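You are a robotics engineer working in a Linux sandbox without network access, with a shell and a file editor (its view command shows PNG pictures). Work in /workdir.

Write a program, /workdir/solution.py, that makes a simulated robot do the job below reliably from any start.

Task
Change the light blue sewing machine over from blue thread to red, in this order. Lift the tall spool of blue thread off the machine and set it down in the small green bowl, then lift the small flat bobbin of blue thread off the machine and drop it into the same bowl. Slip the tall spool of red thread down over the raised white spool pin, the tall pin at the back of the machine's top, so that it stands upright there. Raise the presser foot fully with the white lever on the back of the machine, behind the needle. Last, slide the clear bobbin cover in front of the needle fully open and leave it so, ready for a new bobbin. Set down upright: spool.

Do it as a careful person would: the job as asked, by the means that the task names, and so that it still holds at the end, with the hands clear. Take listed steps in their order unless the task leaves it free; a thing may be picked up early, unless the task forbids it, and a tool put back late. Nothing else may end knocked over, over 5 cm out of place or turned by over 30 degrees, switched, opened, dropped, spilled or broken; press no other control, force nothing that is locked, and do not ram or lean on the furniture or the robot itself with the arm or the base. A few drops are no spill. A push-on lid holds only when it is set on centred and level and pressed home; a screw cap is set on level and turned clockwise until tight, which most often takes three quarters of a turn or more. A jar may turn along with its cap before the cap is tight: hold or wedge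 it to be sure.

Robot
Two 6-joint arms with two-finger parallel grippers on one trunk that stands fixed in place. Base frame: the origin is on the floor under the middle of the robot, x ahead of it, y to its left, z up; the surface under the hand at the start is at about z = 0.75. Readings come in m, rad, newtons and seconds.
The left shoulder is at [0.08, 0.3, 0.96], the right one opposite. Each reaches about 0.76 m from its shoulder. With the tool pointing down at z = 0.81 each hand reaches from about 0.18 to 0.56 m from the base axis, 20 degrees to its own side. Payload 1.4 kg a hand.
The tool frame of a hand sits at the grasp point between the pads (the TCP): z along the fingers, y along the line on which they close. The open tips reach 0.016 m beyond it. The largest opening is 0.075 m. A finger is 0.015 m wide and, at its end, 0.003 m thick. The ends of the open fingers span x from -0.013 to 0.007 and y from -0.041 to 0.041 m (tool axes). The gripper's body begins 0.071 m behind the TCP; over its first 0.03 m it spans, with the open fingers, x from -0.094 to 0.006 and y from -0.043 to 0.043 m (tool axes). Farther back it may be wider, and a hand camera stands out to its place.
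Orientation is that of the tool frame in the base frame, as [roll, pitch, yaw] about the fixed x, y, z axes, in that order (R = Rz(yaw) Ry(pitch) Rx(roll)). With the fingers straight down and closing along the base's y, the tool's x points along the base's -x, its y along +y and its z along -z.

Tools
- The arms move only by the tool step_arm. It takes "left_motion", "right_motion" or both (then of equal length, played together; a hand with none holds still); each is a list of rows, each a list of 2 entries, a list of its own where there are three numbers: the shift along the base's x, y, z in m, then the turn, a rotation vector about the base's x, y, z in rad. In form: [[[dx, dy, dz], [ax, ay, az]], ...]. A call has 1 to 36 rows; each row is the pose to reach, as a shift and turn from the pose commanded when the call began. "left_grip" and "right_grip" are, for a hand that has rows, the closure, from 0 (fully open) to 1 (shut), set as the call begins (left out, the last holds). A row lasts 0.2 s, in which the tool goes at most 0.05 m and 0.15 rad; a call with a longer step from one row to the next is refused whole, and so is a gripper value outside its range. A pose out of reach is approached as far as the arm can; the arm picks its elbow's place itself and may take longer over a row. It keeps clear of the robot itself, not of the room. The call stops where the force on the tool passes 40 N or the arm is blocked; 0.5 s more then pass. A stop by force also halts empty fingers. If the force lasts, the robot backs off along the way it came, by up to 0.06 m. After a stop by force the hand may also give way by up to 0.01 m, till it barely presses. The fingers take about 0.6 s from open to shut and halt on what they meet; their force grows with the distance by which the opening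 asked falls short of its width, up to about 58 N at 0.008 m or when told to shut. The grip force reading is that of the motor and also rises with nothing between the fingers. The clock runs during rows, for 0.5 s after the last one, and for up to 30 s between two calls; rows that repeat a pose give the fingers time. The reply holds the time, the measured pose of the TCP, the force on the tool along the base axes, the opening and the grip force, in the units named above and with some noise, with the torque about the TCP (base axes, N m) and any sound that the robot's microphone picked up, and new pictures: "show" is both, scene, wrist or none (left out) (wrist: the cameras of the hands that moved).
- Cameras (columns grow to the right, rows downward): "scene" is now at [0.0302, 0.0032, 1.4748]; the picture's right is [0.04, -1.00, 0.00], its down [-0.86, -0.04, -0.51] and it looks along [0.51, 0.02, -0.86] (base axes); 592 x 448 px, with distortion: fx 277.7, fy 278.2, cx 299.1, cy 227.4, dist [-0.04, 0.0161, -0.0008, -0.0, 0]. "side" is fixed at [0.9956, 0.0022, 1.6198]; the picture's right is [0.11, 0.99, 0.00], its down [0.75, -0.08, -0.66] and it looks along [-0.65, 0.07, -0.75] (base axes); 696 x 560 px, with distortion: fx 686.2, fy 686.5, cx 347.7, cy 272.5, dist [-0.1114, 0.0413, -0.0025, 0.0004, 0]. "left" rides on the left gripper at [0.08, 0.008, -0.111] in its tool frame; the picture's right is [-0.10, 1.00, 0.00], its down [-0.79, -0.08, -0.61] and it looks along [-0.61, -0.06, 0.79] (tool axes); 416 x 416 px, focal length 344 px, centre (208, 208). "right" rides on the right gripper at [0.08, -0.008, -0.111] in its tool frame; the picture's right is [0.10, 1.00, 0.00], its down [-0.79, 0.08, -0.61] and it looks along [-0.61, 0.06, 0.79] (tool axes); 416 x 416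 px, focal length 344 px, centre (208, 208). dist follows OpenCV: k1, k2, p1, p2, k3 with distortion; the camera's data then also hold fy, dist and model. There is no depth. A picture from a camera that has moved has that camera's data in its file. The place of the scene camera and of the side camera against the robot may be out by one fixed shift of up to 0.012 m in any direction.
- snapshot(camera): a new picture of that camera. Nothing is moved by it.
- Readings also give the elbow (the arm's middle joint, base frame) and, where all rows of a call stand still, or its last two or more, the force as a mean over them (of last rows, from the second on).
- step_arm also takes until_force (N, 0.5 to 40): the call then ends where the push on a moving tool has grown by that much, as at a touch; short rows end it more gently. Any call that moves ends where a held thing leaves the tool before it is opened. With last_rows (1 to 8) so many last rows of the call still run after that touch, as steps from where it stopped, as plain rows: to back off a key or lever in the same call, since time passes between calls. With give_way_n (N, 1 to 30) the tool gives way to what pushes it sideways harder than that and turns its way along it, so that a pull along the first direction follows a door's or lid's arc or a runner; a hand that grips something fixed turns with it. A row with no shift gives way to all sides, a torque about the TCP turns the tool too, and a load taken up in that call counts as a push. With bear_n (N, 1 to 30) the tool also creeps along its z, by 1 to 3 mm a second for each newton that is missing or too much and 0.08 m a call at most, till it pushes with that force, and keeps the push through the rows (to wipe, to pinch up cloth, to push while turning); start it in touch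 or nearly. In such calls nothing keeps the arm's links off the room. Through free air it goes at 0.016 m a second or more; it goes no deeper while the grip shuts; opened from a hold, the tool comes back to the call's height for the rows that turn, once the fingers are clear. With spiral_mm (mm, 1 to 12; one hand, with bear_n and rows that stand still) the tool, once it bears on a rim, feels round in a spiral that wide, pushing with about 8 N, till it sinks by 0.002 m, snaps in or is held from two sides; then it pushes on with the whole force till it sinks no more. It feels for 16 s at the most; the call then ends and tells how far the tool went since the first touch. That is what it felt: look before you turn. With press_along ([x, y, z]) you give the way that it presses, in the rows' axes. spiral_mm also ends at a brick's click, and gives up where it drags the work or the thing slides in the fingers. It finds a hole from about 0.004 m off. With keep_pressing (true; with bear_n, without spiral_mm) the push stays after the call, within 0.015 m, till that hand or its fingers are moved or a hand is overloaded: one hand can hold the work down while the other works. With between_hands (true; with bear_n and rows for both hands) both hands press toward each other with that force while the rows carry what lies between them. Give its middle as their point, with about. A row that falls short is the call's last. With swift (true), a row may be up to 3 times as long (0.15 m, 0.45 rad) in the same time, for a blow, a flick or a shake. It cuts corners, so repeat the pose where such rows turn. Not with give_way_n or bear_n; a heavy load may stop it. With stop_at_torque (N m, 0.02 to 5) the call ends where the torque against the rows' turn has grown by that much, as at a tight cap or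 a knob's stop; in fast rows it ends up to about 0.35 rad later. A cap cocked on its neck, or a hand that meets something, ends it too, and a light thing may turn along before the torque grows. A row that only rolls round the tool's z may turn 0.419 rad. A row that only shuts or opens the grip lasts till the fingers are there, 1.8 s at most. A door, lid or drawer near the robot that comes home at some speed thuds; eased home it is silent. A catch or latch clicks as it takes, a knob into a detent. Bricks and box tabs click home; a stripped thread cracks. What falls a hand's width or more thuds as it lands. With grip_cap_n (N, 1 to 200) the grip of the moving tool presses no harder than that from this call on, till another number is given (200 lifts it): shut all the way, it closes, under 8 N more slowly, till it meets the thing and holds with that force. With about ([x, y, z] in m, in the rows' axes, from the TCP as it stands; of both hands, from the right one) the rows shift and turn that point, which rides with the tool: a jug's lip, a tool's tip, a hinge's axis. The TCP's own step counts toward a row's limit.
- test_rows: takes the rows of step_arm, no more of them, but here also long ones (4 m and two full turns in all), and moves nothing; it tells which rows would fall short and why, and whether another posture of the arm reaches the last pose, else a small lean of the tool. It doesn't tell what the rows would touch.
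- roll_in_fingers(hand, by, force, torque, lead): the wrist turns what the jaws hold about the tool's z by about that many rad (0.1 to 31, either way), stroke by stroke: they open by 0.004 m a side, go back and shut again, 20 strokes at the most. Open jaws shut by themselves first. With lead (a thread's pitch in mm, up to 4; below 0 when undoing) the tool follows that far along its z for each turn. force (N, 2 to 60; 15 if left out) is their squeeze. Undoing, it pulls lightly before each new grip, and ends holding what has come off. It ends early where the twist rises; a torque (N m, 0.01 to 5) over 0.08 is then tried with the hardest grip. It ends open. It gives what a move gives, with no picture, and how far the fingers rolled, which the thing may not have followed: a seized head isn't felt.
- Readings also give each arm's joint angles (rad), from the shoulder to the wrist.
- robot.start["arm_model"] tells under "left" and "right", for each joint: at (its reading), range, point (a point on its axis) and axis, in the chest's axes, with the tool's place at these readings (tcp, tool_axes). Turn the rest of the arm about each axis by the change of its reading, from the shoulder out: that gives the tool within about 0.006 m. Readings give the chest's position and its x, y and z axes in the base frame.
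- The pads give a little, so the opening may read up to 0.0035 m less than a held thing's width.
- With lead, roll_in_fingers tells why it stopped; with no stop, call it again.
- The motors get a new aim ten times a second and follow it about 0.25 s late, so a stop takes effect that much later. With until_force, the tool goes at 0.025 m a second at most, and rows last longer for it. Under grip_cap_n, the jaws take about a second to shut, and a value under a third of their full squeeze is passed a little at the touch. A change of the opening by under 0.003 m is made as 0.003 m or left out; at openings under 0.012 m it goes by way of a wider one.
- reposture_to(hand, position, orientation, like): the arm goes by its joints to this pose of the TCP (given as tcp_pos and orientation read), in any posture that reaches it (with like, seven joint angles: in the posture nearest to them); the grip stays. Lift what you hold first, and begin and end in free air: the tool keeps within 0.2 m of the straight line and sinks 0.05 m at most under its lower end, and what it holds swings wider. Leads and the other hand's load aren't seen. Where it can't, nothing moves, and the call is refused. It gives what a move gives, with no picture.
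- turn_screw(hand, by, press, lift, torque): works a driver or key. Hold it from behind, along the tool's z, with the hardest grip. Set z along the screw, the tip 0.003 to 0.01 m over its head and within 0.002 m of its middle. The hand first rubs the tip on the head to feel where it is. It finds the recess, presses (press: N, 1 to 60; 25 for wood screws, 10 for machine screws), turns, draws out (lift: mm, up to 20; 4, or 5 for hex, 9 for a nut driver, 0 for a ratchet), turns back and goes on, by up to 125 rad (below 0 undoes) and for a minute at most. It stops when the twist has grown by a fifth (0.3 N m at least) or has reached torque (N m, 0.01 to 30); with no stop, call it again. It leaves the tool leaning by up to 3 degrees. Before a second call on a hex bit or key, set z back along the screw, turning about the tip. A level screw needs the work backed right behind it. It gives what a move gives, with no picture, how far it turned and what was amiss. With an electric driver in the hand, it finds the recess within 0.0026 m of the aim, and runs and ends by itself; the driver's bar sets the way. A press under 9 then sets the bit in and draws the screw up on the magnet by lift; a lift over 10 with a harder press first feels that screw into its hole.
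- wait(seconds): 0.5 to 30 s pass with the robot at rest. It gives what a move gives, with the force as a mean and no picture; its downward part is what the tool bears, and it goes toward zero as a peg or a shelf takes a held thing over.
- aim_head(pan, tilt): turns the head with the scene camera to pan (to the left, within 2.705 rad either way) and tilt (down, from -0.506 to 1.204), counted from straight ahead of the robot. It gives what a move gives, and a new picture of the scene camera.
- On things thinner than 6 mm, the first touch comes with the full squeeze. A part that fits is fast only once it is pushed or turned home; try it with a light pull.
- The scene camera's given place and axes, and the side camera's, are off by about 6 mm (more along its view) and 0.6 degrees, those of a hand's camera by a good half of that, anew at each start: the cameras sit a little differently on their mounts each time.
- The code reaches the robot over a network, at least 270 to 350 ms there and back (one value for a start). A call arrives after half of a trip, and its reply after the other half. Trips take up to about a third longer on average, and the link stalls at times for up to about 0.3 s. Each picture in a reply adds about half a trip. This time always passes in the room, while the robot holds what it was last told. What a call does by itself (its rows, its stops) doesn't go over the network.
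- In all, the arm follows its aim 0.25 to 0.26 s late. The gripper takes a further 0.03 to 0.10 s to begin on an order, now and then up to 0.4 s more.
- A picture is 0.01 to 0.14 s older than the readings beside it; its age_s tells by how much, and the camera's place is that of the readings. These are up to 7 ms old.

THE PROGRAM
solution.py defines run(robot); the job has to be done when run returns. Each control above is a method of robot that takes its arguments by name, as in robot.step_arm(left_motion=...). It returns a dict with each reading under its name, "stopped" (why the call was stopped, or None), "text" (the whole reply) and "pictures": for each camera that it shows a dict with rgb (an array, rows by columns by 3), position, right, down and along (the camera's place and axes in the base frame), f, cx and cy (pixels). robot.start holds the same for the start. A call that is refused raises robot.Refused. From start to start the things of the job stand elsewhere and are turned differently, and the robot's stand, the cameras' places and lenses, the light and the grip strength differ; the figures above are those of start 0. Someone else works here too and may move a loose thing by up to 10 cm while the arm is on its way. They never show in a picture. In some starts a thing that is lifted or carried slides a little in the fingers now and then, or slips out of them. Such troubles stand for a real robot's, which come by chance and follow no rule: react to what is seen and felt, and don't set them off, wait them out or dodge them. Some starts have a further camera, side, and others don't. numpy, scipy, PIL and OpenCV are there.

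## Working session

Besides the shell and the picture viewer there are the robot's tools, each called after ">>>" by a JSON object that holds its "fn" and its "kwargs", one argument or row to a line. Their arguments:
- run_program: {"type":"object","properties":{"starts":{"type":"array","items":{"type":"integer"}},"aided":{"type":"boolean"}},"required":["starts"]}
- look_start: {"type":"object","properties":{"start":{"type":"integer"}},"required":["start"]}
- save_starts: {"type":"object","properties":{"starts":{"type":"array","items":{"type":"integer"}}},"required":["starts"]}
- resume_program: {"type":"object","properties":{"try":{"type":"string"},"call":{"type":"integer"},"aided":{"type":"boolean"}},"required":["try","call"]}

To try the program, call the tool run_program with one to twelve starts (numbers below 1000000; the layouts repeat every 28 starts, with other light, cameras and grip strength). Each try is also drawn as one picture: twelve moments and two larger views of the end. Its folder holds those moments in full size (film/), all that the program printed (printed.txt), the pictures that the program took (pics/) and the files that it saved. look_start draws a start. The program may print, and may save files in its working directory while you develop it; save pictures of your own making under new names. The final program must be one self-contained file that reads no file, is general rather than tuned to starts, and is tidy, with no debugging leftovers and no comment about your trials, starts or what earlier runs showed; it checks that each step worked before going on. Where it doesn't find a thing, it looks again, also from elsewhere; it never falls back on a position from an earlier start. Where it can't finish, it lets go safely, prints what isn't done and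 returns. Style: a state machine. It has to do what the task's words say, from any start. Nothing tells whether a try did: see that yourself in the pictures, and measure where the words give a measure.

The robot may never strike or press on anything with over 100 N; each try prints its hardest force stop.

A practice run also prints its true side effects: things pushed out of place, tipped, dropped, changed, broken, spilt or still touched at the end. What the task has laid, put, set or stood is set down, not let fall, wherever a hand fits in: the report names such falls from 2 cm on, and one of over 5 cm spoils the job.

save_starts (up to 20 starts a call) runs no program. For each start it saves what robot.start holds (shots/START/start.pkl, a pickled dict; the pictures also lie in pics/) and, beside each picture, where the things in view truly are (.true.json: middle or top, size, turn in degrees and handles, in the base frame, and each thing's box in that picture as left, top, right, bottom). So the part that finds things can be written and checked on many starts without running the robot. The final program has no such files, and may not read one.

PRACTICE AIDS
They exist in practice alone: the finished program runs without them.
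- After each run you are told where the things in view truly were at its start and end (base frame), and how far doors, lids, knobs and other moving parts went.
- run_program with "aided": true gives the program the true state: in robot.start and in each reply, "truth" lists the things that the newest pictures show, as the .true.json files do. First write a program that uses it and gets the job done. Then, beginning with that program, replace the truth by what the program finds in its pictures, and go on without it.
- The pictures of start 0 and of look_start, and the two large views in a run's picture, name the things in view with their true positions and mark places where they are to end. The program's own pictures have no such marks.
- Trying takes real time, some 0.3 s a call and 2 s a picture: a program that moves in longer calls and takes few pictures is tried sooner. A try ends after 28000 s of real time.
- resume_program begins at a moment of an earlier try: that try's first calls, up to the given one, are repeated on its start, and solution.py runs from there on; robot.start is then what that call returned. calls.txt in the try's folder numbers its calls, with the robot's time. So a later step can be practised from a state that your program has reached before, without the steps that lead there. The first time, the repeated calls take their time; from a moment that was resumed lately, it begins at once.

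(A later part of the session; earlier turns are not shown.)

```bash
cd /workdir && cat src/d_view.py src/e_chain.py src/f_room.py
```

```text
# ---------------------------------------------------------------- pictures and edge fitting

class View:
    """A picture with its lens. `camera` is its pose as the robot reports it."""

    def __init__(self, picture):
        self.rgb = np.asarray(picture['rgb'], np.float32)
        self.height, self.width = self.rgb.shape[:2]
        self.focal = np.array([picture['f'], picture.get('fy', picture['f'])])
        self.centre = np.array([picture['cx'], picture['cy']]) - 0.5
        self.dist = np.array(picture.get('dist', np.zeros(5)), float)
        self.camera = pose(picture['position'], nearest_rotation(np.c_[picture['right'], picture['down'], picture['along']]))
        self.clear = np.zeros((self.height, self.width), np.uint8)
        self.clear[3:-3, 3:-3] = 1
        self.anchored = False                        # whether the machine in it has confirmed the camera's pose
        self._slopes = {}

    def project(self, points):
        xy = points[..., :2] / np.maximum(points[..., 2:], 0.005)
        if self.dist.any():
            k1, k2, p1, p2, k3 = self.dist
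            x, y = xy[..., :1], xy[..., 1:]
            r2 = np.minimum(x * x + y * y, 4.0)
            xy = xy * (1 + r2 * (k1 + r2 * (k2 + r2 * k3))) + np.concatenate(
                [2 * p1 * x * y + p2 * (r2 + 2 * x * x), p1 * (r2 + 2 * y * y) + 2 * p2 * x * y], -1)
        return xy * self.focal + self.centre

    def rays(self, pixels):
        xy = (np.asarray(pixels, float).reshape(-1, 1, 2) - self.centre) / self.focal
        xy = cv2.undistortPoints(xy, np.eye(3), self.dist)[:, 0]
        return np.c_[xy, np.ones(len(xy))]

    def hide(self, points, margin):
        """Leave the convex hull of these points out of all fits."""
        points = apply(inv(self.camera), points)
        if points[:, 2].max() < 0.02:
            return
        hull = cv2.convexHull(np.clip(np.rint(self.project(points)), -5000, 5000).astype(np.int32))
        cv2.fillConvexPoly(self.clear, hull, 0)
        cv2.polylines(self.clear, [hull], True, 0, 2 * margin + 1)

    def is_clear(self, pixels):
        return self.at(self.clear, pixels) > 0

    def shows(self, point):
        """Whether a point lies in the clear part of the picture, with the machine not in front of it."""
        return self.is_clear(self.project(apply(inv(self.camera), point))) and not MACHINE.hides(point[None], place(self.camera))[0]

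    def colours(self, pixels):
        spots = np.asarray(pixels, np.float32).reshape(len(pixels), -1, 2)
        found = cv2.remap(self.rgb, spots, None, cv2.INTER_LINEAR, borderMode=cv2.BORDER_REPLICATE)
        return found.reshape(np.shape(pixels)[:-1] + (3,))

    def tint(self, name):
        """How well each pixel has this colour, from 0 to 1."""
        smooth = cv2.GaussianBlur(self.rgb, (0, 0), 0.7)
        logs = np.log(smooth + 10)
        greys = logs[np.ptp(logs, axis=2) < 0.2]
        r, g, b = np.moveaxis(logs - np.median(greys - greys.mean(1, keepdims=True), 0), 2, 0)
        ramp = lambda value, start, end: np.clip((value - start) / (end - start), 0, 1)
        return {'light blue': ramp(b - r, .1, .5) * ramp(b - r, .8, .6) * ramp(smooth[..., 2], 70, 100),
                'green': ramp(g - (r + b) / 2, .04, .08) * ramp(b - r, -.25, -.12) * ramp(g - b, -.04, .02),
                'red': ramp(r - g, .35, .6) * ramp(g - b, .28, .16),
                'blue': ramp(b - r, .3, .5) * ramp(b - g, .18, .3)}[name]

    def at(self, image, pixels):
        u = np.clip(np.rint(pixels[..., 0]).astype(int), 0, self.width - 1)
        v = np.clip(np.rint(pixels[..., 1]).astype(int), 0, self.height - 1)
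        return image[v, u]

    def slopes(self, blur):
        """Per colour mix and pixel the direction of the edge there, of length 0 (none) to 1 (strong)."""
        if blur not in self._slopes:
            smooth = cv2.GaussianBlur(self.rgb, (0, 0), blur)
            brightness = smooth.max(2)[None, :, :, None] + 60
            slope = np.stack([np.moveaxis(np.gradient(smooth, axis=a) @ COLOUR_MIX.T, 2, 0) for a in (1, 0)], -1)
            slope *= 2.5 * blur / brightness
            self._slopes[blur] = slope / (np.linalg.norm(slope, axis=-1, keepdims=True) + 0.09)
        return self._slopes[blur]


class Fit:
    """The pose of a shape in a camera's frame, found from a guess with the covariance of a twist in the shape's frame.

    `hidden` tells for points in the camera's frame whether something covers them.
    """

    def __init__(self, view, shape, guess, covariance, hidden=None):
        self.view, self.shape, self.guess, self.pose = view, shape, guess, guess
        self.covariance, self.hidden = covariance, hidden
        self.information = np.zeros((6, 6))
        self.found = ()
        self._search()
        for reach in (4.0, 3.0, 2.0, 2.0):
            self._refine(reach)

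    @property
    def count(self):
        return int(np.sum(self.found))

    @property
    def share(self):
        return self.count / max(len(self.found), 1)

    @property
    def merit(self):
        return self.count * self.share

    def _samples(self, spacing):
        """The edge samples that show, about `spacing` pixels apart: pixels, normals and how they follow a twist."""
        index, points, out, mix = self.shape.edges(place(inv(self.pose)))
        at = lambda p: self.view.project(apply(self.pose, p))
        pixels = at(points)
        cell = np.c_[np.floor(pixels / spacing), mix]
        keep = np.unique(cell, axis=0, return_index=True)[1]
        keep = keep[apply(self.pose, points[keep])[:, 2] > 0.02]
        keep = keep[~self.hidden(apply(self.pose, points[keep]))] if self.hidden else keep
        index, points, out, mix, pixels = index[keep], points[keep], out[keep], mix[keep], pixels[keep]
        by_shift = np.stack([(at(points + 1e-5 * e) - pixels) / 1e-5 for e in np.eye(3)], -1)
        normals = unit(np.einsum('nij,nj->ni', by_shift, self.shape.tangent[index])[:, ::-1] * [1, -1])
        normals *= np.sign(np.einsum('ni,nij,nj->n', normals, by_shift, out))[:, None]
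        by_twist = np.concatenate([by_shift, np.cross(points[:, None], by_shift)], -1)
        return index, points, pixels, normals, mix, by_twist

    def _search(self):
        """Annealed random search for the pose whose edges agree best with the picture."""
        _, points, pixels, normals, mix, by_twist = self._samples(5.0)
        near = np.all((pixels > -60) & (pixels < [self.view.width + 60, self.view.height + 60]), 1)
        if near.sum() < 8:
            return
        random = np.random.default_rng(0)
        pick = random.permutation(np.flatnonzero(near))[:260]
        points, normals, mix, by_twist = points[pick], normals[pick], mix[pick], by_twist[pick]
        root = np.linalg.cholesky(self.covariance)
        motion = np.einsum('ni,nij->nj', normals, by_twist) @ root
        squares, modes = np.linalg.eigh(motion.T @ motion / len(pick))
        sway = np.sqrt(np.maximum(squares, 1e-9))
        blurs = [b for b in (6.0, 3.0) if b < sway.max() / 1.5] + [1.5, 1.5]
        trials = random.normal(size=(int(np.clip(np.prod(1 + 2.5 * sway / blurs[0]) * 12, 500, 12000)), 6)) * 1.3
        trials[0] = 0
        for blur in blurs[:1] + blurs:
            at = self.view.project(apply(self.guess @ twist_pose(trials @ (root @ modes).T), points))
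            u = np.clip(np.rint(at[..., 0]).astype(int), 0, self.view.width - 1)
            v = np.clip(np.rint(at[..., 1]).astype(int), 0, self.view.height - 1)
            slope = self.view.slopes(blur)[mix, v, u]
            rise, aslant = dot(slope, normals), dot(slope, normals[:, ::-1] * [1, -1])
            agree = np.where(mix == ANY_CHANGE, np.abs(rise), rise) - 0.7 * np.abs(aslant)
            score = np.where(self.view.clear[v, u], np.maximum(agree, 0), 0.15).sum(1) - 0.4 * dot(trials, trials)
            best = trials[np.argsort(-score)[:16]]
            jitter = np.minimum(0.5 * blur / sway, 0.7) * random.normal(size=(50, 16, 6)) * random.random((50, 16, 1))
            trials = np.r_[best, (best + jitter).reshape(-1, 6)]
        self.pose = self.guess @ twist_pose(root @ modes @ best[0])

    def _refine(self, reach):
        """Measure each edge across its line, within `reach` pixels, and fit the pose to the measurements."""
        index, _, pixels, normals, mix, by_twist = self._samples(3.0)
        keep = self.view.is_clear(pixels + 2 * normals) & self.view.is_clear(pixels - 2 * normals)
        index, pixels, normals, mix, by_twist = index[keep], pixels[keep], normals[keep], mix[keep], by_twist[keep]
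        self.found = np.zeros(len(index), bool)
        if len(index) < 6:
            return
        across = np.arange(-reach - 2.5, reach + 2.51, 0.5)
        spots = (pixels[:, None, None] + across[None, :, None, None] * normals[:, None, None]
                + np.array([-1.0, 0, 1])[None, None, :, None] * (normals[:, ::-1] * [1, -1])[:, None, None])
        colours = self.view.colours(spots).mean(2)
        kernel = np.array([-.15, -.3, -.35, -.2, 0, .2, .35, .3, .15])
        change = np.lib.stride_tricks.sliding_window_view(colours / (colours.max((1, 2), keepdims=True) + 60), 9, 1) @ kernel
        rise = np.where((mix == ANY_CHANGE)[:, None], 0.7 * length(change), dot(change, COLOUR_MIX[mix][:, None]))
        left, middle, right = rise[:, :-2], rise[:, 1:-1], rise[:, 2:]
        places = across[5:-5]
        peaks = np.where((middle >= left) & (middle > right), middle, 0)
        k = (peaks * np.exp(-0.5 * (places / reach) ** 2)).argmax(1)
        n = np.arange(len(k))
        bend = np.minimum(left[n, k] - 2 * middle[n, k] + right[n, k], -1e-9)
        offset = places[k] + 0.25 * np.clip((left[n, k] - right[n, k]) / bend, -1, 1)
        strength = np.clip((peaks[n, k] - 0.025) / 0.06, 0, 1)
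        J = np.einsum('ni,nij->nj', normals, by_twist)
        prior = np.linalg.inv(self.covariance)
        so_far, step = pose_twist(inv(self.guess) @ self.pose), np.zeros(6)
        for _ in range(5):
            error = offset - J @ step
            weight = strength / (1 + (error / (0.3 * reach)) ** 2) ** 2 / 0.8 ** 2
            self.information = J.T @ (J * weight[:, None])
            step = np.linalg.solve(self.information + prior, J.T @ (weight * offset) - prior @ so_far)
        self.pose = self.pose @ twist_pose(step)
        self.found = (strength > 0.15) & (np.abs(offset - J @ step) < 1.2)


# ---------------------------------------------------------------- kinematics and calibration

class Chain:
    """An arm's joints as the robot describes them. Takes one posture or a stack of them."""

    WEIGHTS = np.array([1, 1, 1, 0.2, 0.2, 0.2])

    def __init__(self, model, chest):
        self.used = np.flatnonzero(np.any(model['axis'], 1))
        self.rest = np.array(model['at'])[self.used]
        self.points = apply(chest, model['point'])[self.used]
        self.ways = unit(model['axis'])[self.used] @ axes(chest).T
        self.tool = chest @ pose(model['tcp'], nearest_rotation(np.transpose(model['tool_axes'])))
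        self.screws = np.zeros((6, 4, 4))
        self.screws[:, :3, :3], self.screws[:, :3, 3] = skew(self.ways), np.cross(self.points, self.ways)
        self.low, self.high = np.array(model['range'])[self.used].T + [[0.05], [-0.05]]
        upper_arm, forearm = unit(np.diff(self.points[1:4], axis=0))
        self.straight_elbow = self.rest[2] - np.arccos(upper_arm @ forearm)
        self.low[2] = self.straight_elbow + 0.3
        self.elbow_up = np.where(np.arange(6) == 2, self.straight_elbow + 0.02, -np.inf)

    def forward(self, q):
        """The tool's pose, and a point on and the direction of each joint's axis."""
        angles = (q - self.rest)[..., None, None]
        links = np.eye(4) + np.sin(angles) * self.screws + (1 - np.cos(angles)) * (self.screws @ self.screws)
        for j in range(1, 6):
            links[..., j, :, :] = links[..., j - 1, :, :] @ links[..., j, :, :]
        return (links[..., 5, :, :] @ self.tool, dot(axes(links), self.points[:, None]) + place(links),
                dot(axes(links), self.ways[:, None]))

    def jacobian(self, q):
        """The tool's pose, and for each joint the shift and turn that it gives the tool."""
        tool, points, ways = self.forward(q)
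        return tool, np.concatenate([np.cross(ways, place(tool)[..., None, :] - points), ways], -1)

    def solve(self, target, q, limited=True):
        """The postures for the target poses, starting from q, and whether they get there."""
        shape = target.shape[:-2]
        q, target = np.broadcast_to(q, shape + (6,)).reshape(-1, 6).copy(), target.reshape(-1, 4, 4)
        busy, size = np.arange(len(q)), np.zeros(len(q))
        for _ in range(30):
            tool, J = self.jacobian(q[busy])
            miss = difference(target[busy], tool) * self.WEIGHTS
            size[busy] = length(miss)
            J = J * self.WEIGHTS
            damping = (2e-5 + 0.05 * size[busy] ** 2)[:, None, None] * np.eye(6)
            step = np.linalg.solve(J @ J.swapaxes(1, 2) + damping, J @ miss[..., None])[..., 0]
            new = q[busy] + step * np.minimum(1, 0.4 / (np.abs(step).max(1, keepdims=True) + 1e-9))
            new = np.clip(new, self.low, self.high) if limited else np.maximum(new, self.elbow_up)
            moving = length(new - q[busy]) > 2e-4
            q[busy], busy = new, busy[moving]
            if not len(busy):
                break
        return q.reshape(shape + (6,)), size.reshape(shape) < 0.5 * MM

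    def sharpened(self, q, reading):
        """Coarse joint readings, bettered by the finer reading of the tool's pose."""
        tool, J = self.jacobian(q)
        weights = np.repeat([5, 0.6], 3)
        J = J * weights
        return q + np.linalg.solve(J @ J.T + np.eye(6), J @ (difference(reading, tool) * weights))

    def slack(self, q):
        """How far the postures keep from the joints' ends, in rad."""
        return np.minimum(q - self.low, self.high - q).min(-1)


class Calibration:
    """Where an arm's hand truly is in the machine's frame, learnt from poses measured with its camera.

    The errors are the joints' offsets, a twist of the arm's root and a twist of the tool. What they leave over is
    taken as a smooth function of the posture (a Gaussian process).
    """

    PRIOR = np.diag(np.r_[np.radians([.6, .6, .6, 4.5, 2, 2.5]), mm(9, 9, 9), np.radians([.6, .6, 1]),
                          mm(2, 2, 2), np.radians([.4, .4, .4])] ** 2)
    BEND_WEIGHTS, BEND_DAMPING = np.array([1, 1, 1, 0.43, 0.43, 0.43]), 1.45e-4
    LEFT_OVER, REACH, NOISE = spread(1.0, 0.2), 0.5, spread(0.2, 0.06)

    def __init__(self, chain, base):
        self.chain, self.base = chain, base
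        self.errors = np.zeros(18)
        self.postures, self.seen, self.noise = np.zeros((0, 6)), np.zeros((0, 4, 4)), np.zeros((0, 6, 6))
        self.slopes, self.precision, self.weights = np.zeros((0, 18)), np.zeros((0, 0)), np.zeros((0, 6))

    def deflection(self, q, errors=None):
        """By how much the links stand off the motors: the offsets, and a bend that makes up for their shift at rest."""
        offsets = (self.errors if errors is None else errors)[..., :6]
        moved = place(self.chain.forward(self.chain.rest + offsets)[0]) - place(self.chain.tool)
        J = self.chain.jacobian(q)[1] * self.BEND_WEIGHTS
        bend = np.linalg.solve(J @ J.swapaxes(-1, -2) + self.BEND_DAMPING * np.eye(6), J[..., :3])
        return offsets - dot(bend, moved[..., None, :])

    def _root(self, errors):
        return twist_pose(errors[..., 6:12]) @ self.base

    def _rigid(self, q, errors):
        return self._root(errors) @ self.chain.forward(q + self.deflection(q, errors))[0] @ twist_pose(errors[..., 12:])

    def _slopes(self, q):
        nudged = self._rigid(q[..., None, :], self.errors + 1e-5 * np.eye(18))
        return pose_twist(inv(self._rigid(q, self.errors))[..., None, :, :] @ nudged).swapaxes(-1, -2) / 1e-5

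    def _likeness(self, q):
        return np.exp(-0.5 * (length(q[..., None, :] - self.postures) / self.REACH) ** 2)

    def _left_over(self, q):
        return twist_pose(self._likeness(q) @ self.weights @ self.LEFT_OVER)

    def tool(self, q):
        return self._rigid(q, self.errors) @ self._left_over(q)

    def joints(self, q):
        return apply(self._root(self.errors), self.chain.forward(q + self.deflection(q))[1])

    def solve(self, target, q):
        """The readings at which the tool is truly at the target poses, and whether it gets there."""
        from_root, elbow = inv(self._root(self.errors)), np.eye(6)[2]
        links = q + self.deflection(q)
        for _ in range(2):
            goal = from_root @ target @ inv(twist_pose(self.errors[12:]) @ self._left_over(q))
            links, reached = self.chain.solve(goal, links, limited=False)
            q = np.maximum(links, self.chain.elbow_up + 0.8)
            for _ in range(6):
                deflection = self.deflection(q)
                miss, slope = links - q - deflection, (self.deflection(q + 1e-3 * elbow) - deflection) / 1e-3
                q = q + miss - slope * np.clip(miss[..., 2:3] / np.maximum(1 + slope[..., 2:3], 0.15), -0.3, 0.3)
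                q = np.maximum(q, self.chain.elbow_up)
        return q, reached & (length(miss) < 1e-3) & (self.slack(q) > 0)

    def slack(self, q):
        """How far the postures keep from the joints' ends and from the arm's farthest reach, in rad."""
        bent = [q[..., 2] + more + self.deflection(q + more * np.eye(6)[2])[..., 2] for more in (0, -0.1)]
        return np.minimum(self.chain.slack(q), np.minimum(bent[0] - self.chain.straight_elbow - 0.22, 10 * (bent[0] - bent[1])))

    def doubt(self, q):
        """Covariance of the tool's pose, as a twist in its own frame."""
        J = self._slopes(q)
        shared = J @ self.PRIOR @ self.slopes.T + np.kron(self._likeness(q), self.LEFT_OVER)
        return J @ self.PRIOR @ J.T + self.LEFT_OVER + self.NOISE - shared @ self.precision @ shared.T

    def learn(self, q, tool, covariance):
        self.postures, self.seen = np.r_[self.postures, [q]], np.r_[self.seen, [tool]]
        self.noise = np.r_[self.noise, [covariance + self.NOISE]]
        count = len(self.postures)
        noise = np.einsum('ij,iab->iajb', np.eye(count), self.noise).reshape(6 * count, -1)
        unexplained = noise + np.kron(self._likeness(self.postures), self.LEFT_OVER)
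        for _ in range(4 if count < 6 else 1):
            self.slopes = self._slopes(self.postures).reshape(-1, 18)
            misses = pose_twist(inv(self._rigid(self.postures, self.errors)) @ self.seen).ravel()
            self.precision = np.linalg.inv(self.slopes @ self.PRIOR @ self.slopes.T + unexplained)
            weights = self.precision @ (misses + self.slopes @ self.errors)
            self.errors, self.weights = self.PRIOR @ self.slopes.T @ weights, weights.reshape(-1, 6)


# ---------------------------------------------------------------- keeping clear

def box(x, y, z):
    """The distance function of a box, given by its spans in mm."""
    low, high = np.transpose([x, y, z]) * MM

    def distance(points):
        out = np.abs(points - (low + high) / 2) - (high - low) / 2
        return length(np.maximum(out, 0)) + np.minimum(out.max(-1), 0)
    return distance


def post(foot, radius, height):
    """The distance function of a cylinder that stands on the pose `foot`; sizes in mm."""
    def distance(points):
        p = apply(inv(foot), points)
        out = np.stack([length(p[..., :2]) - radius * MM, np.abs(p[..., 2] - height * MM / 2) - height * MM / 2], -1)
        return length(np.maximum(out, 0)) + np.minimum(out.max(-1), 0)
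    return distance


def dish(foot):
    """The distance function of the bowl's wall."""
    def distance(points):
        p = apply(inv(foot), points)
        p = np.stack([length(p[..., :2]), p[..., 2]], -1)[..., None, :]
        a, way = BOWL_WALL[:-1] * MM, np.diff(BOWL_WALL, axis=0) * MM
        return length(p - a - np.clip(dot(p - a, way) / dot(way, way), 0, 1)[..., None] * way).min(-1) - 2 * MM
    return distance


class Room:
    """What the arms keep clear of, by name, in the machine's frame."""

    FAR = 100 * MM

    def __init__(self, base):
        plate = box((-150, 165), (-420, 420), (800, 865))
        mast = box((-100, 0), (-50, 50), (800, 1600))
        self.solids = {
            'table': lambda points: points[..., 2],
            'clutter': lambda points: points[..., 2] - 40 * MM,
            'plate': lambda points: plate(apply(inv(base), points)),
            'mast': lambda points: mast(apply(inv(base), points)),
            'top': box((-198, 59), (-79, 19), (162, 236)),
            'head': box((-198, -110), (-71, 19), (126, 170)),
            'pillar': box((-30, 59), (-79, 19), (0, 170)),
            'bed': box((-214, 60), (-80, 20), (0, 67)),
            'foot': box((-208, 60), (-88, 23), (0, 41)),
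            'needle': box((-163, -135), (-42, 0), (67, 126)),
            'stitch dial': box((-103, -52), (-95, -79), (172, 223)),
            'tension dial': box((-140, -126), (-85, -79), (190, 218)),
            'reverse lever': box((-7, 17), (-97, -79), (90, 112)),
            'handwheel': box((59, 84), (-62, 2), (158, 222)),
            'plugs': box((59, 100), (-65, 0), (0, 110)),
            'thread guide': box(*THREAD_GUIDE),
            'lever': box((-159, -139), (19, 62), (120, 172)),
            'pin': post(PIN, 2.85, 45),
            'pin cap': post(pose(PIN_TIP - 4 * MM * UP), 6, 9),
            'spindle': post(WINDER, 3, 17),
            'knob': post(KNOB, 7.5, 14),
        }

    def clearances(self, centres, radii, ignore=()):
        """For each solid, its least distance from each set of balls; beyond `FAR` it is only a lower bound."""
        centres = np.asfortranarray(centres)
        low, high = centres.reshape(-1, *centres.shape[-2:]).min(0), centres.reshape(-1, *centres.shape[-2:]).max(0)
        least = []
        for solid in (solid for name, solid in self.solids.items() if name not in ignore):
            near = solid((low + high) / 2) - length(high - low) / 2 - radii < self.FAR
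            least.append((solid(centres[..., near, :]) - radii[near]).min(-1, initial=self.FAR))
        return np.stack(least, -1)


def finger_points():
    """Points on a finger, with y counted outward from its pad."""
    sections = np.array([(-71, -70, 24), (-45, -47, 19), (-15, -28, 6), (1, -17.3, 4.5), (15.2, -4.6, 3)])
    points = []
    for z in (15.2, 12, 8, 4, 0, -4, -8, -12, -16, -20, -25, -32, -43, -57, -71):
        top, thickness = (np.interp(z, sections[:, 0], column) for column in sections.T[1:])
        points += [(x, y, z) for x in np.linspace(top, 6.5, 3) for y in (0, thickness)]
    return np.array(points)


def hand_balls(gaps, camera):
    """Centres in the tool frame, and radii, of balls that fill a hand, opened by each of the gaps, and its camera."""
    fingers = [on_finger(finger_points(), side, gap) * MM for side in (-1, 1) for gap in gaps]
    body = grid((-82, -56, -31, -6), (-33, -11, 11, 33), (-86,)).T * MM
    motor = grid((-44,), (0,), (-120, -145, -170)).T * MM
    cube = apply(camera, grid((-12.5, 12.5), (-12.5, 12.5), (-25, 0)).T * MM)
    stalk = np.linspace(mm(-10, 0, -130), cube.mean(0), 5)
    parts = [(np.concatenate(fingers), 0), (body, 15), (motor, 36), (cube, 0), (stalk, 12.5)]
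    return np.concatenate([p for p, _ in parts]), np.concatenate([np.full(len(p), r * MM) for p, r in parts])


def hand_hulls(gap, camera):
    """The corners, in the tool frame, of convex pieces that make up a hand; the camera's arm comes last."""
    hulls = [grid((-94, 7), (-75, 75), (-100, -68)).T * MM]
    for side in (-1, 1):
        finger = on_finger(np.r_[finger_points(), FINGER_OUTLINE], side, gap)
        hulls += [finger[(finger[:, 2] > low) & (finger[:, 2] < high)] * MM for low, high in ((-21, 16), (-47, -14), (-72, -39))]
    return hulls + [np.r_[apply(camera, grid((-15, 15), (-15, 15), (-27, 2)).T * MM), grid((0,), (-8, 8), (-120, -140)).T * MM]]


def arm_balls(joints):
    """Centres and radii of balls along the forearm and the wrist."""
    shares = np.linspace(0, 1, 6)[:, None]
    forearm = joints[..., 2:3, :] * (1 - shares) + joints[..., 3:4, :] * shares
    return np.concatenate([forearm, joints[..., 4:5, :]], -2), np.full(7, 45 * MM)
```

```bash
cd /workdir && cat src/g_arm.py src/h_find.py src/i_plan.py; cat dev/hook.py dev/ed.py build.sh
```

```text
# ---------------------------------------------------------------- an arm

class Trouble(Exception):
    """A step could not be carried out."""


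class Arm:
    """Moves one arm in the machine's frame, and looks through its camera."""

    LAG = np.array([6, 12, 9, 5, 5, 5]) * 1e-3       # by so much each joint trails its command
    PLAY = np.array([2.8, 0, 0, 0, 0, 0]) * 1e-3     # the first joint has no weight on it to take up its play
    SHAKE = np.outer([.75, -.65, .55, -.45, .37, -.28, .15, 0], [10, 35, -28, 25, 18, 18]) * 1e-3
    SHOULDER, PLANAR = np.eye(6)[1], np.eye(6)[1:4]
    SETTLING = 0.6 * DEGREE                          # the most that a link's deflection changes in a row
    OPEN, SPAN = 75 * MM, 0.58                       # the widest gap; the wrist's farthest distance from the shoulder

    def __init__(self, robot, side):
        self.robot, self.side = robot, side
        start = robot.start
        self.chain = Chain(start['arm_model'][side], pose(start['chest position'], np.transpose(start['chest axes'])))
        self.q = self.chain.rest
        self._read(start)
        self.command = self.reading
        self.calibration = self.room = self.other = None
        self.load = self.held = None                 # the thing in the hand, and its pose in the tool frame
        parked = hand_pose((0.28, 0.3 if side == 'left' else -0.3, 1.05), 0, 50)
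        self.parked = self.chain.solve(parked, self.chain.rest)[0]
        view = View(start['pictures'][side])
        guess = inv(view.camera) @ self.reading
        fit = Fit(view, fingers_shape(self.gap), guess, carried(spread([2, 2, 4], 0.2), inv(guess)))
        self.camera = inv(fit.pose if fit.share > 0.5 else guess)

    def move_in(self, room, base, other):
        self.room, self.calibration, self.other = room, Calibration(self.chain, base), other

    @property
    def tool(self):
        return self.calibration.tool(self.q)

    @property
    def shoulder(self):
        return self.calibration.joints(self.q)[1]

    def _read(self, reply):
        value = lambda name: np.array(reply[f'{self.side}_{name}'], float)
        self.reading = pose(value('tcp_pos'), Rotation.from_euler('xyz', value('orientation')).as_matrix())
        self.motors = self.chain.sharpened(value('joint angles')[self.chain.used], self.reading)
        self.q = np.clip(self.q, self.motors - self.PLAY, self.motors + self.PLAY)
        self.gap = float(value('finger_gap'))

    # ------------------------------------------------------------ moving

    def _send(self, commands, **options):
        rows = difference(commands, self.command)
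        reply = self.robot.step_arm(**{f'{self.side}_motion': rows.reshape(-1, 2, 3).tolist()}, **options)
        self._read(reply)
        self.command = self.reading if reply['stopped'] else commands[-1]
        if self.load and not self.spans(self.load):
            lost, self.load = self.load, None
            raise Trouble(f'the {lost.name} slipped out of the fingers')
        return reply

    def _play(self, commands):
        """Send the commanded poses in rows that are short enough. Tells whether nothing stopped the arm."""
        rows = [self.command]
        for command in commands:
            count = self._rows_for(rows[-1], command, 45 * MM, 0.14)
            rows += list(between(rows[-1], command, np.arange(1, count + 1) / count))
        return not any(self._send(np.array(rows[i:i + 36]))['stopped'] for i in range(1, len(rows), 36))

    @staticmethod
    def _rows_for(A, B, shift, turn):
        step = difference(A, B)
        return int(max(length(step[:3]) / shift, length(step[3:]) / turn)) + 1

    def follow(self, postures, afresh=False):
        """Go through the postures, one a row, leading each joint by its lag. Tells whether nothing stopped the arm."""
        postures = self._unhurried(postures)
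        lag = self.chain.solve(self.command, self.q, limited=False)[0] - self.q
        lag = np.clip(lag, -self.LAG, self.LAG) if afresh else lag
        leads = []
        for step in np.diff(np.r_[[self.q], postures], axis=0):
            way = np.sign(step) * (np.abs(step) > 3e-4)
            ahead = np.maximum(way * lag, -self.LAG)
            lag = np.where(way, way * np.maximum(ahead, np.minimum(ahead + 2 * np.abs(step), self.LAG)), lag)
            leads.append(lag)
        before = postures[np.abs(postures[:, 0] - postures[-1, 0]) > 3 * self.PLAY[0]]
        self.q = before[-1] if len(before) else self.q
        return self._play(self.chain.forward(postures + leads)[0][[*range(len(leads)), -1]])

    def _unhurried(self, postures):
        """The same way with rows put in wherever the links would not settle as fast as the motors move."""
        if self.calibration is None:
            return postures
        way = np.r_[[self.q], postures]
        counts = np.abs(np.diff(self.calibration.deflection(way), axis=0)).max(1) // self.SETTLING + 1
        return np.concatenate([np.linspace(a, b, int(n) + 1)[1:] for a, b, n in zip(way, postures, counts)])

    def sweep(self, start, end):
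        """Postures on the joints' straight way, a row apart."""
        tools = self.chain.forward(np.linspace(start, end, 5))[0]
        steps = difference(tools[1:], tools[:-1])
        count = int(4 * max(length(steps[:, :3]).max() / (32 * MM), length(steps[:, 3:]).max() / 0.11)) + 1
        return np.linspace(start, end, count + 1)[1:]

    def settle(self, goal):
        """Shake the joints free of their friction, ever more gently, so that they come to rest at a posture nearby."""
        if self._play(self.chain.forward(goal + self.SHAKE)[0]):
            self.q, self.command = self.motors, between(self.command, self.reading, [0.6])[0]

    def travel(self, goal, margin=25 * MM):
        """Go to a posture, round whatever is in the way."""
        for _ in range(3):
            stops = [self.q, *self._route(goal, margin), goal]
            way = [self.sweep(a, b) for a, b in zip(stops, stops[1:]) if length(a - b) > 1e-6]
            if not way or self.follow(np.concatenate(way), afresh=True):
                return
        raise Trouble(f'the {self.side} arm is stopped on its way')

    def park(self):
        if np.abs(self.q - self.parked).max() > 0.05:
            if self.room:
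                self.travel(self.parked)
            else:
                self.follow(self.sweep(self.q, self.parked))

    def go(self, target, margin=20 * MM):
        """Travel to a pose in free air and come to rest there."""
        goal = self.posture_for(target)
        self.travel(goal, margin)
        self.settle(goal)

    def glide(self, target, step=8 * MM, afresh=False):
        """Go straight to a pose, by `step` a row, as far as the arm reaches."""
        for _ in range(2):
            count = self._rows_for(self.tool, target, step, step / 0.15)
            way = between(self.tool, target, np.arange(1, count + 1) / count)
            postures = self.calibration.solve(way, self.q)[0]
            postures = postures[self.calibration.slack(postures) > -0.08]
            if not len(postures) or self.follow(postures, afresh):
                return
        raise Trouble(f'the {self.side} hand is stopped')

    def lower(self, target, within):
        """Come down on a pose from above, until the hand is within that height of it or bears on something."""
        height = np.inf
        for _ in range(4):
            last, height = height, (place(self.tool) - place(target))[2]
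            if height < within or last - height < 0.5 * MM:
                break
            self.glide(target, 3 * MM)
        return (place(self.tool) - place(target))[2]

    def dip_way(self, point):
        """How a point on the hand moves, for each metre that it sinks, when the shoulder alone lowers the arm."""
        moved = apply(self.calibration.tool(self.q + 1e-3 * self.SHOULDER), point) - apply(self.tool, point)
        return moved / -moved[2], 1e-3 / -moved[2]

    def dip(self, point, depth):
        """Lower a point on the hand by the shoulder alone; the other joints stay where their friction holds them."""
        height = apply(self.tool, point)[2] - depth
        for _ in range(3):
            depth = apply(self.tool, point)[2] - height
            if depth > 1.5 * MM:
                steps = np.linspace(0, depth, int(depth / (2.5 * MM)) + 2)[1:]
                self.follow(self.q + np.outer(steps * self.dip_way(point)[1], self.SHOULDER))

    def sink(self, target):
        """Take the load toward a pose within the arm's own plane; the joints that would swing it aside stay at rest."""
        foot, weights = self.tool @ self.held, np.repeat([1, 0.03], 3)
        moves = difference(self.calibration.tool(self.q + 1e-3 * self.PLANAR) @ self.held, foot) / 1e-3
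        step = np.linalg.lstsq((moves * weights).T, difference(target, foot) * weights, rcond=None)[0] @ self.PLANAR
        self.follow(self.q + np.outer(np.linspace(0.25, 1, 4), step))

    def shove(self, shift, step=4 * MM):
        """Shift the command, whether the hand can follow or not: the soft joints turn what it lacks into a push."""
        count = int(length(shift) / step) + 1
        shift = axes(self.calibration.base).T @ shift
        return self._play(shifted(self.command, np.outer(np.r_[np.arange(1, count + 1) / count, 1], shift)))

    def push(self, shift, spare):
        """Move the hand against whatever resists, with the command running ahead by no more than `spare`."""
        way, goal, left = unit(shift), place(self.tool) + shift, length(shift) + spare
        while left > MM and (goal - place(self.tool)) @ way > 0:
            step = min(max((goal - place(self.tool)) @ way, 4 * MM), left)
            self.shove(step * way)
            left -= step

    def set_gap(self, gap, **options):
        closure = float(np.clip(1 - gap / self.OPEN, 0, 1))
        self._send(self.command[None], **{f'{self.side}_grip': closure}, **options)

    def spans(self, thing):
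        """Whether the fingers stand as far apart as the thing is wide."""
        return -5 * MM < self.gap - 2 * thing.radius < 4 * MM

    def let_go(self, gap):
        self.load = None
        self.set_gap(gap)

    # ------------------------------------------------------------ planning

    def posture_for(self, target):
        for start in (self.q, self.chain.rest):
            q, reached = self.calibration.solve(target, start)
            if reached:
                return q
        raise Trouble(f'the place is out of the {self.side} arm\'s reach')

    def _balls(self, q, gaps):
        centres, radii = hand_balls(gaps, self.camera)
        links, link_radii = arm_balls(self.calibration.joints(q))
        return np.concatenate([apply(self.calibration.tool(q), centres), links], -2), np.r_[radii, link_radii]

    def _bulk(self, q):
        """Centres and radii of a few balls that hold the forearm and the hand with room to spare."""
        links, radii = arm_balls(self.calibration.joints(q))
        hand = apply(self.calibration.tool(q), [mm(0, 0, -15), mm(-40, 0, -85), mm(-40, 0, -150), place(self.camera)])
        return np.concatenate([links, hand], -2), np.r_[radii + 10 * MM, mm(50, 70, 50, 30)]

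    def clearances(self, q):
        """At each posture, the least distance of the arm and its load from each solid and from the other arm."""
        centres, radii = self._balls(q, [self.gap])
        if self.load:
            axis = np.outer([0.2, 0.5, 0.8], 2 * self.load.middle)
            centres = np.concatenate([centres, apply(self.calibration.tool(q) @ self.held, axis)], -2)
            radii = np.r_[radii, np.full(3, 1.1 * self.load.radius)]
        (mine, my_radii), (others, other_radii) = self._bulk(q), self.other._bulk(self.other.q)
        apart = (length(mine[..., None, :] - others) - other_radii - my_radii[:, None]).min((-1, -2))
        return np.concatenate([self.room.clearances(centres, radii), apart[..., None]], -1)

    def is_cramped(self):
        return self.room.clearances(*self._balls(self.q, [self.gap]), ['clutter']).min() < 15 * MM

    def rate(self, tools, gaps, ignore=(), margin=3 * MM):
        """The cost of working through each row of tool poses; infinite where the arm cannot reach or does not fit."""
        cost = np.full(tools.shape[:-3], np.inf)
        hopeful = (length(apply(tools, mm(0, 0, -185)) - self.shoulder) < self.SPAN) & (place(tools @ self.camera)[..., 2] > 0)
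        left = np.array(hopeful.all(-1))
        if left.any():
            q, reached = self.calibration.solve(tools[left], self.chain.rest)
            left[left], q = reached.all(-1), q[reached.all(-1)]
        if left.any():
            clear = np.concatenate([self.room.clearances(*self._balls(some, gaps), (*ignore, 'clutter')).min((-1, -2))
                                    for some in np.array_split(q, len(q) // 100 + 1)])
            tight = 0.15 / (self.calibration.slack(q).min(-1) + 0.02) + 2.5 / np.maximum(clear / margin - 0.6, 0.4)
            cost[left] = np.where(clear > margin, tight, np.inf)
        return cost

    def _is_free(self, start, end, margin):
        """Whether the joints' straight way keeps `margin` clear of each solid, or as clear as its ends do."""
        tools = self.chain.forward(np.array([start, end]))[0]
        way = np.linspace(start, end, self._rows_for(*tools, 12 * MM, 0.06) + 2)
        clear = self.clearances(way)
        gone = np.r_[0, np.cumsum(length(np.diff(place(self.chain.forward(way)[0]), axis=0)))][:, None]
        eased = np.minimum(clear[0] + 0.15 * gone, clear[-1] + 0.15 * (gone[-1] - gone))
        return np.all(clear >= np.minimum(margin, eased - 2 * MM))

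    def _route(self, goal, margin):
        """Postures to go by: none if the way is free, or else the cheapest of some raised and drawn-back ones."""
        if self._is_free(self.q, goal, margin):
            return []
        vias = []
        for end, q in zip(self.calibration.tool(np.array([self.q, goal])), (self.q, goal)):
            rise, retreat, aside = grid((0, 40, 100, 180, 280), (0, 50, 120, 200), (-80, 0, 80)) * MM
            backward = -unit((end[:3, 2] - 0.3 * end[:3, 0]) * [1, 1, 0])
            shifts = np.outer(rise, UP) + np.outer(retreat, backward) + np.outer(aside, np.cross(UP, backward))
            postures, reached = self.calibration.solve(shifted(end, shifts), q)
            postures = np.r_[postures[reached], [self.parked]]
            vias.append([q] + list(postures[self.clearances(postures).min(-1) > margin]))
        cost = lambda *way: length(np.diff(way, axis=0) * [2, 2, 1.5, 1, 1, 0.5]).sum()
        known = {}

        def is_free(a, b):
            key = a.tobytes() + b.tobytes()
            if key not in known:
                known[key] = self._is_free(a, b, margin)
            return known[key]
        for a, b in sorted(itertools.product(*vias), key=lambda via: cost(self.q, *via, goal)):
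            if len(known) < 500 and is_free(self.q, a) and is_free(b, goal) and is_free(a, b):
< truncated lines 281-347 >
... of the scene camera, or None."""
    inside = grid(range(-205, 60, 26), (-72, -30, 12), (55, 140, 175, 230)).T * MM
    inside = inside[MACHINE.solid(inside) == MACHINE.IN_BODY]
    tint = view.tint('light blue') * view.clear
    x, y, yaw = grid(np.arange(0.3, 0.95, 0.02), np.arange(-0.6, 0.7, 0.02), range(0, 360, 15))
    guesses = pose(np.c_[x, y, np.full(len(x), TABLE_HEIGHT)]) @ turned(yaw)
    scores = np.concatenate([view.at(tint, view.project(apply(inv(view.camera) @ some, inside))).mean(1)
                             for some in np.array_split(guesses, 20)])
    by_yaw = [np.flatnonzero(yaw == one)[scores[yaw == one].argmax()] for one in np.unique(yaw)]
    fits = [Fit(view, MACHINE, inv(view.camera) @ guesses[best], spread([15, 12, 7], [0.6, 0.6, 5]))
            for best in sorted(by_yaw, key=lambda best: -scores[best])[:8]]
    fit = max(fits, key=lambda fit: fit.merit)
    return view.camera @ fit.pose if fit.count > 30 and fit.share > 0.55 else None


def spot(view, thing, floor=0.0):
    """Places where the thing would explain a patch of its colour, as (how well, pose); the best comes first.

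    It may rest on the machine's top or, beside the machine, at the height `floor`.
    """
    tinted = cv2.morphologyEx(np.uint8(view.tint(thing.colour) > 0.5), cv2.MORPH_CLOSE, np.ones((3, 3))) & view.clear
    eye, found = place(view.camera), []
    for contour in cv2.findContours(tinted, cv2.RETR_EXTERNAL, cv2.CHAIN_APPROX_SIMPLE)[0]:
        patch = cv2.convexHull(np.float32(contour + grid((-.5, .5), (-.5, .5)).T).reshape(-1, 2))
        area = cv2.contourArea(patch)
        if area < 16:
            continue
        options = []
        for height, rest in itertools.product((floor, TOP), thing.rests):
            middle, aim = apply(rest, thing.middle), centroid(patch)
            for _ in range(2):
                ray = axes(view.camera) @ view.rays(aim)[0]
                reach = (height + middle[2] - eye[2]) / ray[2]
                foot = shifted(rest, eye + reach * ray - middle)
                points = apply(inv(view.camera) @ foot, thing.patch(apply(inv(foot), eye)))
                if not 0.06 < reach < 1.5 or len(points) < 6:
                    break
                drawn = cv2.convexHull(np.float32(view.project(points)))
                if not 0.3 < cv2.contourArea(drawn) / area < 4:
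                    break
                aim = aim + centroid(patch) - centroid(drawn)
            else:
                middle = apply(foot, thing.middle)
                on_machine = MACHINE.solid(np.r_[middle[:2], 30 * MM if height == floor else TOP - 6 * MM]) != MACHINE.AIR
                if on_machine == (height == TOP) and not MACHINE.hides(middle[None], eye)[0]:
                    shared = cv2.intersectConvexConvex(patch, drawn)[0]
                    options.append((shared / (area + cv2.contourArea(drawn) - shared) - 0.05 * is_lying(rest), foot))
        if options:
            found.append(max(options, key=lambda option: option[0]))
    return sorted(found, key=lambda option: -option[0])


def pin_tip(view, doubt):
    """Where the picture shows the spool pin's tip. The pin mirrors the machine's blue, unless it is lit too brightly."""
    def fit(shape, aside, doubt):
        return Fit(view, shape, inv(view.camera) @ shifted(PIN, aside), spread([doubt, doubt, 1.2], [0.2, 0.2, 0.01]))
    best = fit(BLUISH_PIN, 0, doubt)
    if best.share < 0.45:
        across = doubt * MM * unit(np.cross(UP, place(PIN) - place(view.camera)))
        best = max((fit(PLAIN_PIN, share * across, 0.3) for share in np.linspace(-1.3, 1.3, 9)), key=lambda fit: fit.merit)
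    return apply(view.camera @ best.pose if best.share > 0.42 else PIN, PIN_TIP - place(PIN))


def area_beside(view, bowl, spool):
    """The area that something other than the spool covers on the bowl's green floor."""
    def mask(foot, radius, *heights):
        points = apply(inv(view.camera) @ foot, np.concatenate([radius * fan(UP, 5) + z * UP for z in heights]) * MM)
        return cv2.fillConvexPoly(np.zeros_like(view.clear), cv2.convexHull(np.int32(np.rint(view.project(points)))), 1)
    mouth = mask(bowl, 54, 46) & view.clear
    green = np.log(cv2.GaussianBlur(view.rgb, (0, 0), 1) + 10) @ [-0.5, 1, -0.5]
    covered = mouth & mask(bowl, 36, 7, 18) & ~mask(spool, 14.5, 0, 44) & (green < np.median(green[mouth > 0]) - 0.06)
    pixel = length(place(bowl) - place(view.camera)) / view.focal[0]
    return cv2.morphologyEx(covered, cv2.MORPH_OPEN, np.ones((3, 3))).sum() * pixel ** 2


def contrast(view, part, T):
    """How well a moving part at the pose T stands out from its surroundings, in the same way on all of its sides."""
    T = inv(view.camera) @ T
    _, points, out, _ = part.shape.edges(place(inv(T)))
    pixels = view.project(apply(T, points))
    normals = unit(view.project(apply(T, points + 0.1 * MM * out)) - pixels)
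    if view.is_clear(pixels + 2 * normals).mean() < 0.8:
        return 0.0
    across = np.array([-2.2, -1.2, 1.5, 2.5])[:, None] * normals[:, None, None]
    colours = np.log(view.colours(pixels[:, None, None] + grid((-.7, 0, .7), (-.7, 0, .7)).T[:, None] + across) + 20)
    rise = np.clip((colours[:, :, 2:].mean(2) - colours[:, :, :2].mean(2)) @ COLOUR_MIX[part.mixes].T, -0.1, 0.1)
    sides = np.rint((heading_of(normals) - np.median(heading_of(normals) % 90)) / 90) % 4
    by_side = np.array([rise[sides == side].mean(0) for side in np.unique(sides)])
    return (by_side.mean(0) + by_side.min(0)).max()


def opening(view, part):
    """How far a moving part is open, as a share of its travel, or None if the picture does not tell."""
    shares = np.linspace(0, 1.1, 34)
    scores = np.array([contrast(view, part, part.shut @ twist_pose(share * part.travel)) for share in shares])
    share = shares[scores > scores.max() - 0.005].mean()
    rival = scores[np.abs(shares - share) > 0.15].max()
    return share if scores.max() > max(0.11, 1.5 * rival) else None


def centroid(polygon):
    moments = cv2.moments(polygon)
    return np.array([moments['m10'], moments['m01']]) / moments['m00']


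def is_lying(foot):
    return abs(foot[2, 2]) < 0.8


def behind_machine(view):
    return lambda points: MACHINE.hides(apply(view.camera, points) - 1.5 * MM * UP, place(view.camera))


def recognise(view, thing, foot, doubt):
    """The pose of a thing that rests within about `doubt` mm of `foot`, or None if the picture does not show it there."""
    lean = [6, 6, 0.1] if is_lying(foot) else [1, 1, 0.1]
    shift = axes(foot).T @ spread([doubt, doubt, 1.5], 0)[:3, :3] @ axes(foot)
    covariance = spread(0, lean)
    covariance[:3, :3] = shift
    fit = Fit(view, thing.shape, inv(view.camera) @ foot, carried(covariance, pose(thing.middle)), behind_machine(view))
    if fit.count < 12 or fit.share < 0.55:
        return None
    seen = view.camera @ fit.pose
    sight = apply(seen, thing.middle) - place(view.camera)
    by_size = (0.2 * MM / thing.radius) ** -2        # blur makes the distance of a small thing doubtful
    by_guess = sight / mm(doubt, doubt, 1.5) ** 2
    seen = shifted(seen, sight * (by_guess @ (place(foot) - place(seen))) / (by_guess @ sight + by_size))
    return seen if is_lying(foot) else pose(place(seen))


# ---------------------------------------------------------------- choosing how to hold a reel

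Way = namedtuple('Way', 'cost tool')
SPINS = turned(np.arange(0, 360, 10))
REST_SPOTS = pose([mm(x, y, 236) for x, y in ((-52, -8), (-80, -8), (-98, -35), (-135, -40), (-165, -40))])
TABLE_SPOTS = pose([mm(x, y, 0) for x, y in ((-60, 90), (-170, 90), (-200, -150), (-20, -160))])


def lift_at(foot):
    """How far a reel has to rise to be free of the place where it rests."""
    on_top = place(foot)[2] > TOP - 10 * MM and length(place(foot) - place(PIN)) > 15 * MM
    return (30 if on_top else 60) * MM * UP


def before(tool):
    """Where the open hand stands before it reaches in for a grip, and after it has let go."""
    return shifted(tool @ pose(mm(0, 0, -42)), 6 * MM * UP)


def rate_stops(arm, reel, tools, lift, margin):
    """The cost of coming to each tool pose, or leaving it, both with the reel and with the open hand."""
    stations = np.stack([before(tools), tools, shifted(tools, lift)], -3)
    return arm.rate(stations, [reel.opening, 2 * reel.radius], [reel.name], margin)


def ways(arm, reel, feet, grips):
    """For each grip, the best way for the arm to take the reel from one of the poses `feet` or to leave it there."""
    tools = feet @ grips[:, None]
    cost = rate_stops(arm, reel, tools, lift_at(feet[0]), (1.2 if reel is BOBBIN else 2.5) * MM)
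    return Way(cost.min(1), tools[np.arange(len(grips)), cost.argmin(1)])


def drop_ways(arm, floor, grips):
    """The best way to let the bobbin fall in the bowl, beside its middle. It may be tilted, so any grip will do."""
    heading, pitch, swing, height = grid(range(0, 360, 30), (20, 35, 50, 62), (0, 70, -70), (24, 38, 54))
    spots = place(floor) - 35 * MM * level(heading + swing) + np.outer(height * MM, UP)
    tools = hand_pose(spots, heading, pitch) @ pose(mm(0, 0, -8))
    cost = rate_stops(arm, BOBBIN, tools, lift_at(floor), 3 * MM) + (height - 24) / 15 + ((pitch - 55) / 20) ** 2
    best = np.full(len(grips), cost.argmin())
    return Way(cost[best], tools[best])


def alike(reel, foot):
    """The poses in which a reel fills the same space."""
    over = pose(2 * reel.middle) @ turned(180, ALONG)
    return np.concatenate([foot @ SPINS, foot @ over @ SPINS]) if is_lying(foot) else foot @ SPINS




# ================= development only =================
import pickle, time, traceback
np.set_printoptions(linewidth=200, suppress=True, precision=1)
SC = np.r_[[1e3] * 3, [57.3] * 3]
LOG = []; FITS = []; VIEWS = []; JOB = []; T0 = time.time()
def N(): return '#%d' % (len(LOG) - 1)
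def hp(T): return '%s h%.0f p%.0f' % (place(T) * 1e3, heading_of(T[:3, 2] - .5 * T[:3, 0]), -np.degrees(np.arcsin(T[2, 2])))
class Logged:
    def __init__(s, r): s._r = r; s.start = r.start; s.Refused = r.Refused; LOG.append(dict(name='start', kw={}, o=r.start))
    def __getattr__(s, n):
        def call(**kw):
            o = getattr(s._r, n)(**kw); LOG.append(dict(name=n, kw=kw, o=o))
            if o.get('stopped'): print(' ', N(), 'stopped:', o['stopped'])
            for l in o.get('text', '').split('\n'):
                if l.startswith('heard'): print(' ', N(), l)
            return o
        return call
_fit_init = Fit.__init__
_refine = Fit._refine
def _ref(s, reach):
    index, _, pixels, normals, mix, by_twist = s._samples(3.0)
    keep = s.view.is_clear(pixels + 2 * normals) & s.view.is_clear(pixels - 2 * normals)
    s.pixels = pixels[keep]; _refine(s, reach)
Fit._refine = _ref
def _fit(s, *a, **k):
    _fit_init(s, *a, **k)
    FITS.append(dict(call=len(LOG) - 1, names=sorted(set(map(str, s.shape.name))), guess=s.guess, pose=s.pose, info=s.information, count=s.count, share=s.share,
                     pixels=s.pixels, found=s.found, camera=s.view.camera, cov=s.covariance, size=s.view.width))
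Fit.__init__ = _fit
def last(): return '%d %.2f' % (FITS[-1]['count'], FITS[-1]['share'])
def wrap(owner, name, after=None, before=None):
    old = owner[name] if isinstance(owner, dict) else getattr(owner, name)
    def new(*a, **k):
        b = before(*a, **k) if before else None
        r = old(*a, **k)
        if after: after(r, b, *a, **k)
        return r
    owner.__setitem__(name, new) if isinstance(owner, dict) else setattr(owner, name, new)
def _corr(g, before, s, view):
    g = view.anchored
    print(' ', N(), s.side[0], 'look', last(), 'ok' if g else 'BAD', 'moved', difference(s.tool, before) * SC, 'at', hp(s.tool))
    VIEWS.append(dict(call=len(LOG) - 1, side=s.side, camera=view.camera, tool=s.tool, q=s.q, good=g, fit=len(FITS) - 1, clear=view.clear.copy(), gap=s.gap, mount=s.camera,
                      held=s.held, errors=s.calibration.errors))
wrap(Arm, 'correct', _corr, lambda s, v: s.tool)
wrap(Arm, 'calibrate', lambda r, b, s: print('  offsets', s.side, np.degrees(s.calibration.errors[:6])))
wrap(Arm, 'glide', lambda r, b, s, T, *a, **k: print(' ', N(), 'glide miss', difference(s.tool, T) * SC, 'q3 %.2f' % s.q[2]))
wrap(Arm, 'set_gap', lambda r, b, s, *a, **k: print(' ', N(), 'gap %.1f' % (s.gap * 1e3)))
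wrap(globals(), 'recognise', lambda r, b, v, thing, foot, d: print('    recognise', thing.name, last(), None if r is None else place(r) * 1e3, 'guess', place(foot) * 1e3, 'lying' * int(is_lying(foot))))
wrap(Job, 'feel_hold', lambda r, b, s, v: print('    hold', r, last(), pose_twist(inv(b) @ s.arm.held) * SC), lambda s, v: s.arm.held)
TIPS = []
wrap(globals(), 'pin_tip', lambda r, *a: TIPS.append(np.round((r - PIN_TIP) * 1e3, 1).tolist()))
def _off(r, b, s):
    print('    => offset', r * 1e3, 'miss', (r + r[2] * s.arm.dip_way(place(s.arm.held))[0])[:2] * 1e3, 'kin', (place(s.arm.tool @ s.arm.held) - PIN_TIP) * 1e3, 'lean %.1f' % s.lean(),
          'fits', ['%d %.2f' % (f['count'], f['share']) for f in FITS[-3:]], TIPS[-2:], truths('spool pin'))
wrap(Job, 'offset_from_pin', _off)
wrap(globals(), 'area_beside', lambda r, *a: print('    blue in bowl %.0f' % (r * 1e6)))
wrap(globals(), 'opening', lambda r, *a: print('    opening', r, truths()))
def truths(*names):
    o = LOG[-1]['o']
    if not JOB or JOB[0].base is None: return []
    return [(t['name'], t.get('now')) for t in o.get('truth', []) if 'centre' in t and t['name'] in (names or ('presser foot lever', 'bobbin cover'))]
for _s in State:
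    if _s is not State.END: wrap(Job, _s.name.lower(), None, lambda s, n=_s.name: (JOB.append(s), print('==', n, N(), 't=%.0f' % (time.time() - T0)) if n != 'NEXT_STEP' else None))
STRICT = 7
def _strict(s):
    global STRICT
    STRICT -= 1
    if STRICT < 0: raise SystemError('dev stop')
wrap(Job, 'recover', None, _strict)
_run = run
def run(robot):
    import sys; out, sys.stdout = sys.stdout, open('out.txt', 'w')
    try: _run(Logged(robot))
    except SystemError: print('DEV STOP')
    except Exception: traceback.print_exc(file=sys.stdout)
    finally: pickle.dump(dict(log=LOG, fits=FITS, views=VIEWS, base=JOB[0].base if JOB else None), open('log.pkl', 'wb')); sys.stdout.close(); sys.stdout = out; print(''.join(l for l in open('out.txt') if l[0] not in ' =' and l[:4] != 'Done')[-700:])
def sub(p,a,b):
    p='/workdir/'+p if '/' in p else [f for f in __import__('glob').glob('/workdir/src/'+p+'_*.py')][0]
    s=open(p).read(); assert s.count(a)>=1,(p,a); open(p,'w').write(s.replace(a,b))
def cut(p,a,b,new):
    p='/workdir/'+p if '/' in p else [f for f in __import__('glob').glob('/workdir/src/'+p+'_*.py')][0]
    s=open(p).read(); i=s.index(a); j=s.index(b,i+1) if b else len(s); open(p,'w').write(s[:i]+new+s[j:])
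#!/bin/bash
# build.sh [dev files...] : solution.py from src/ plus the given development files
cd /workdir; cat src/*.py "$@" > solution.py; python -c "import ast;ast.parse(open('solution.py').read())"; wc -l solution.py
```

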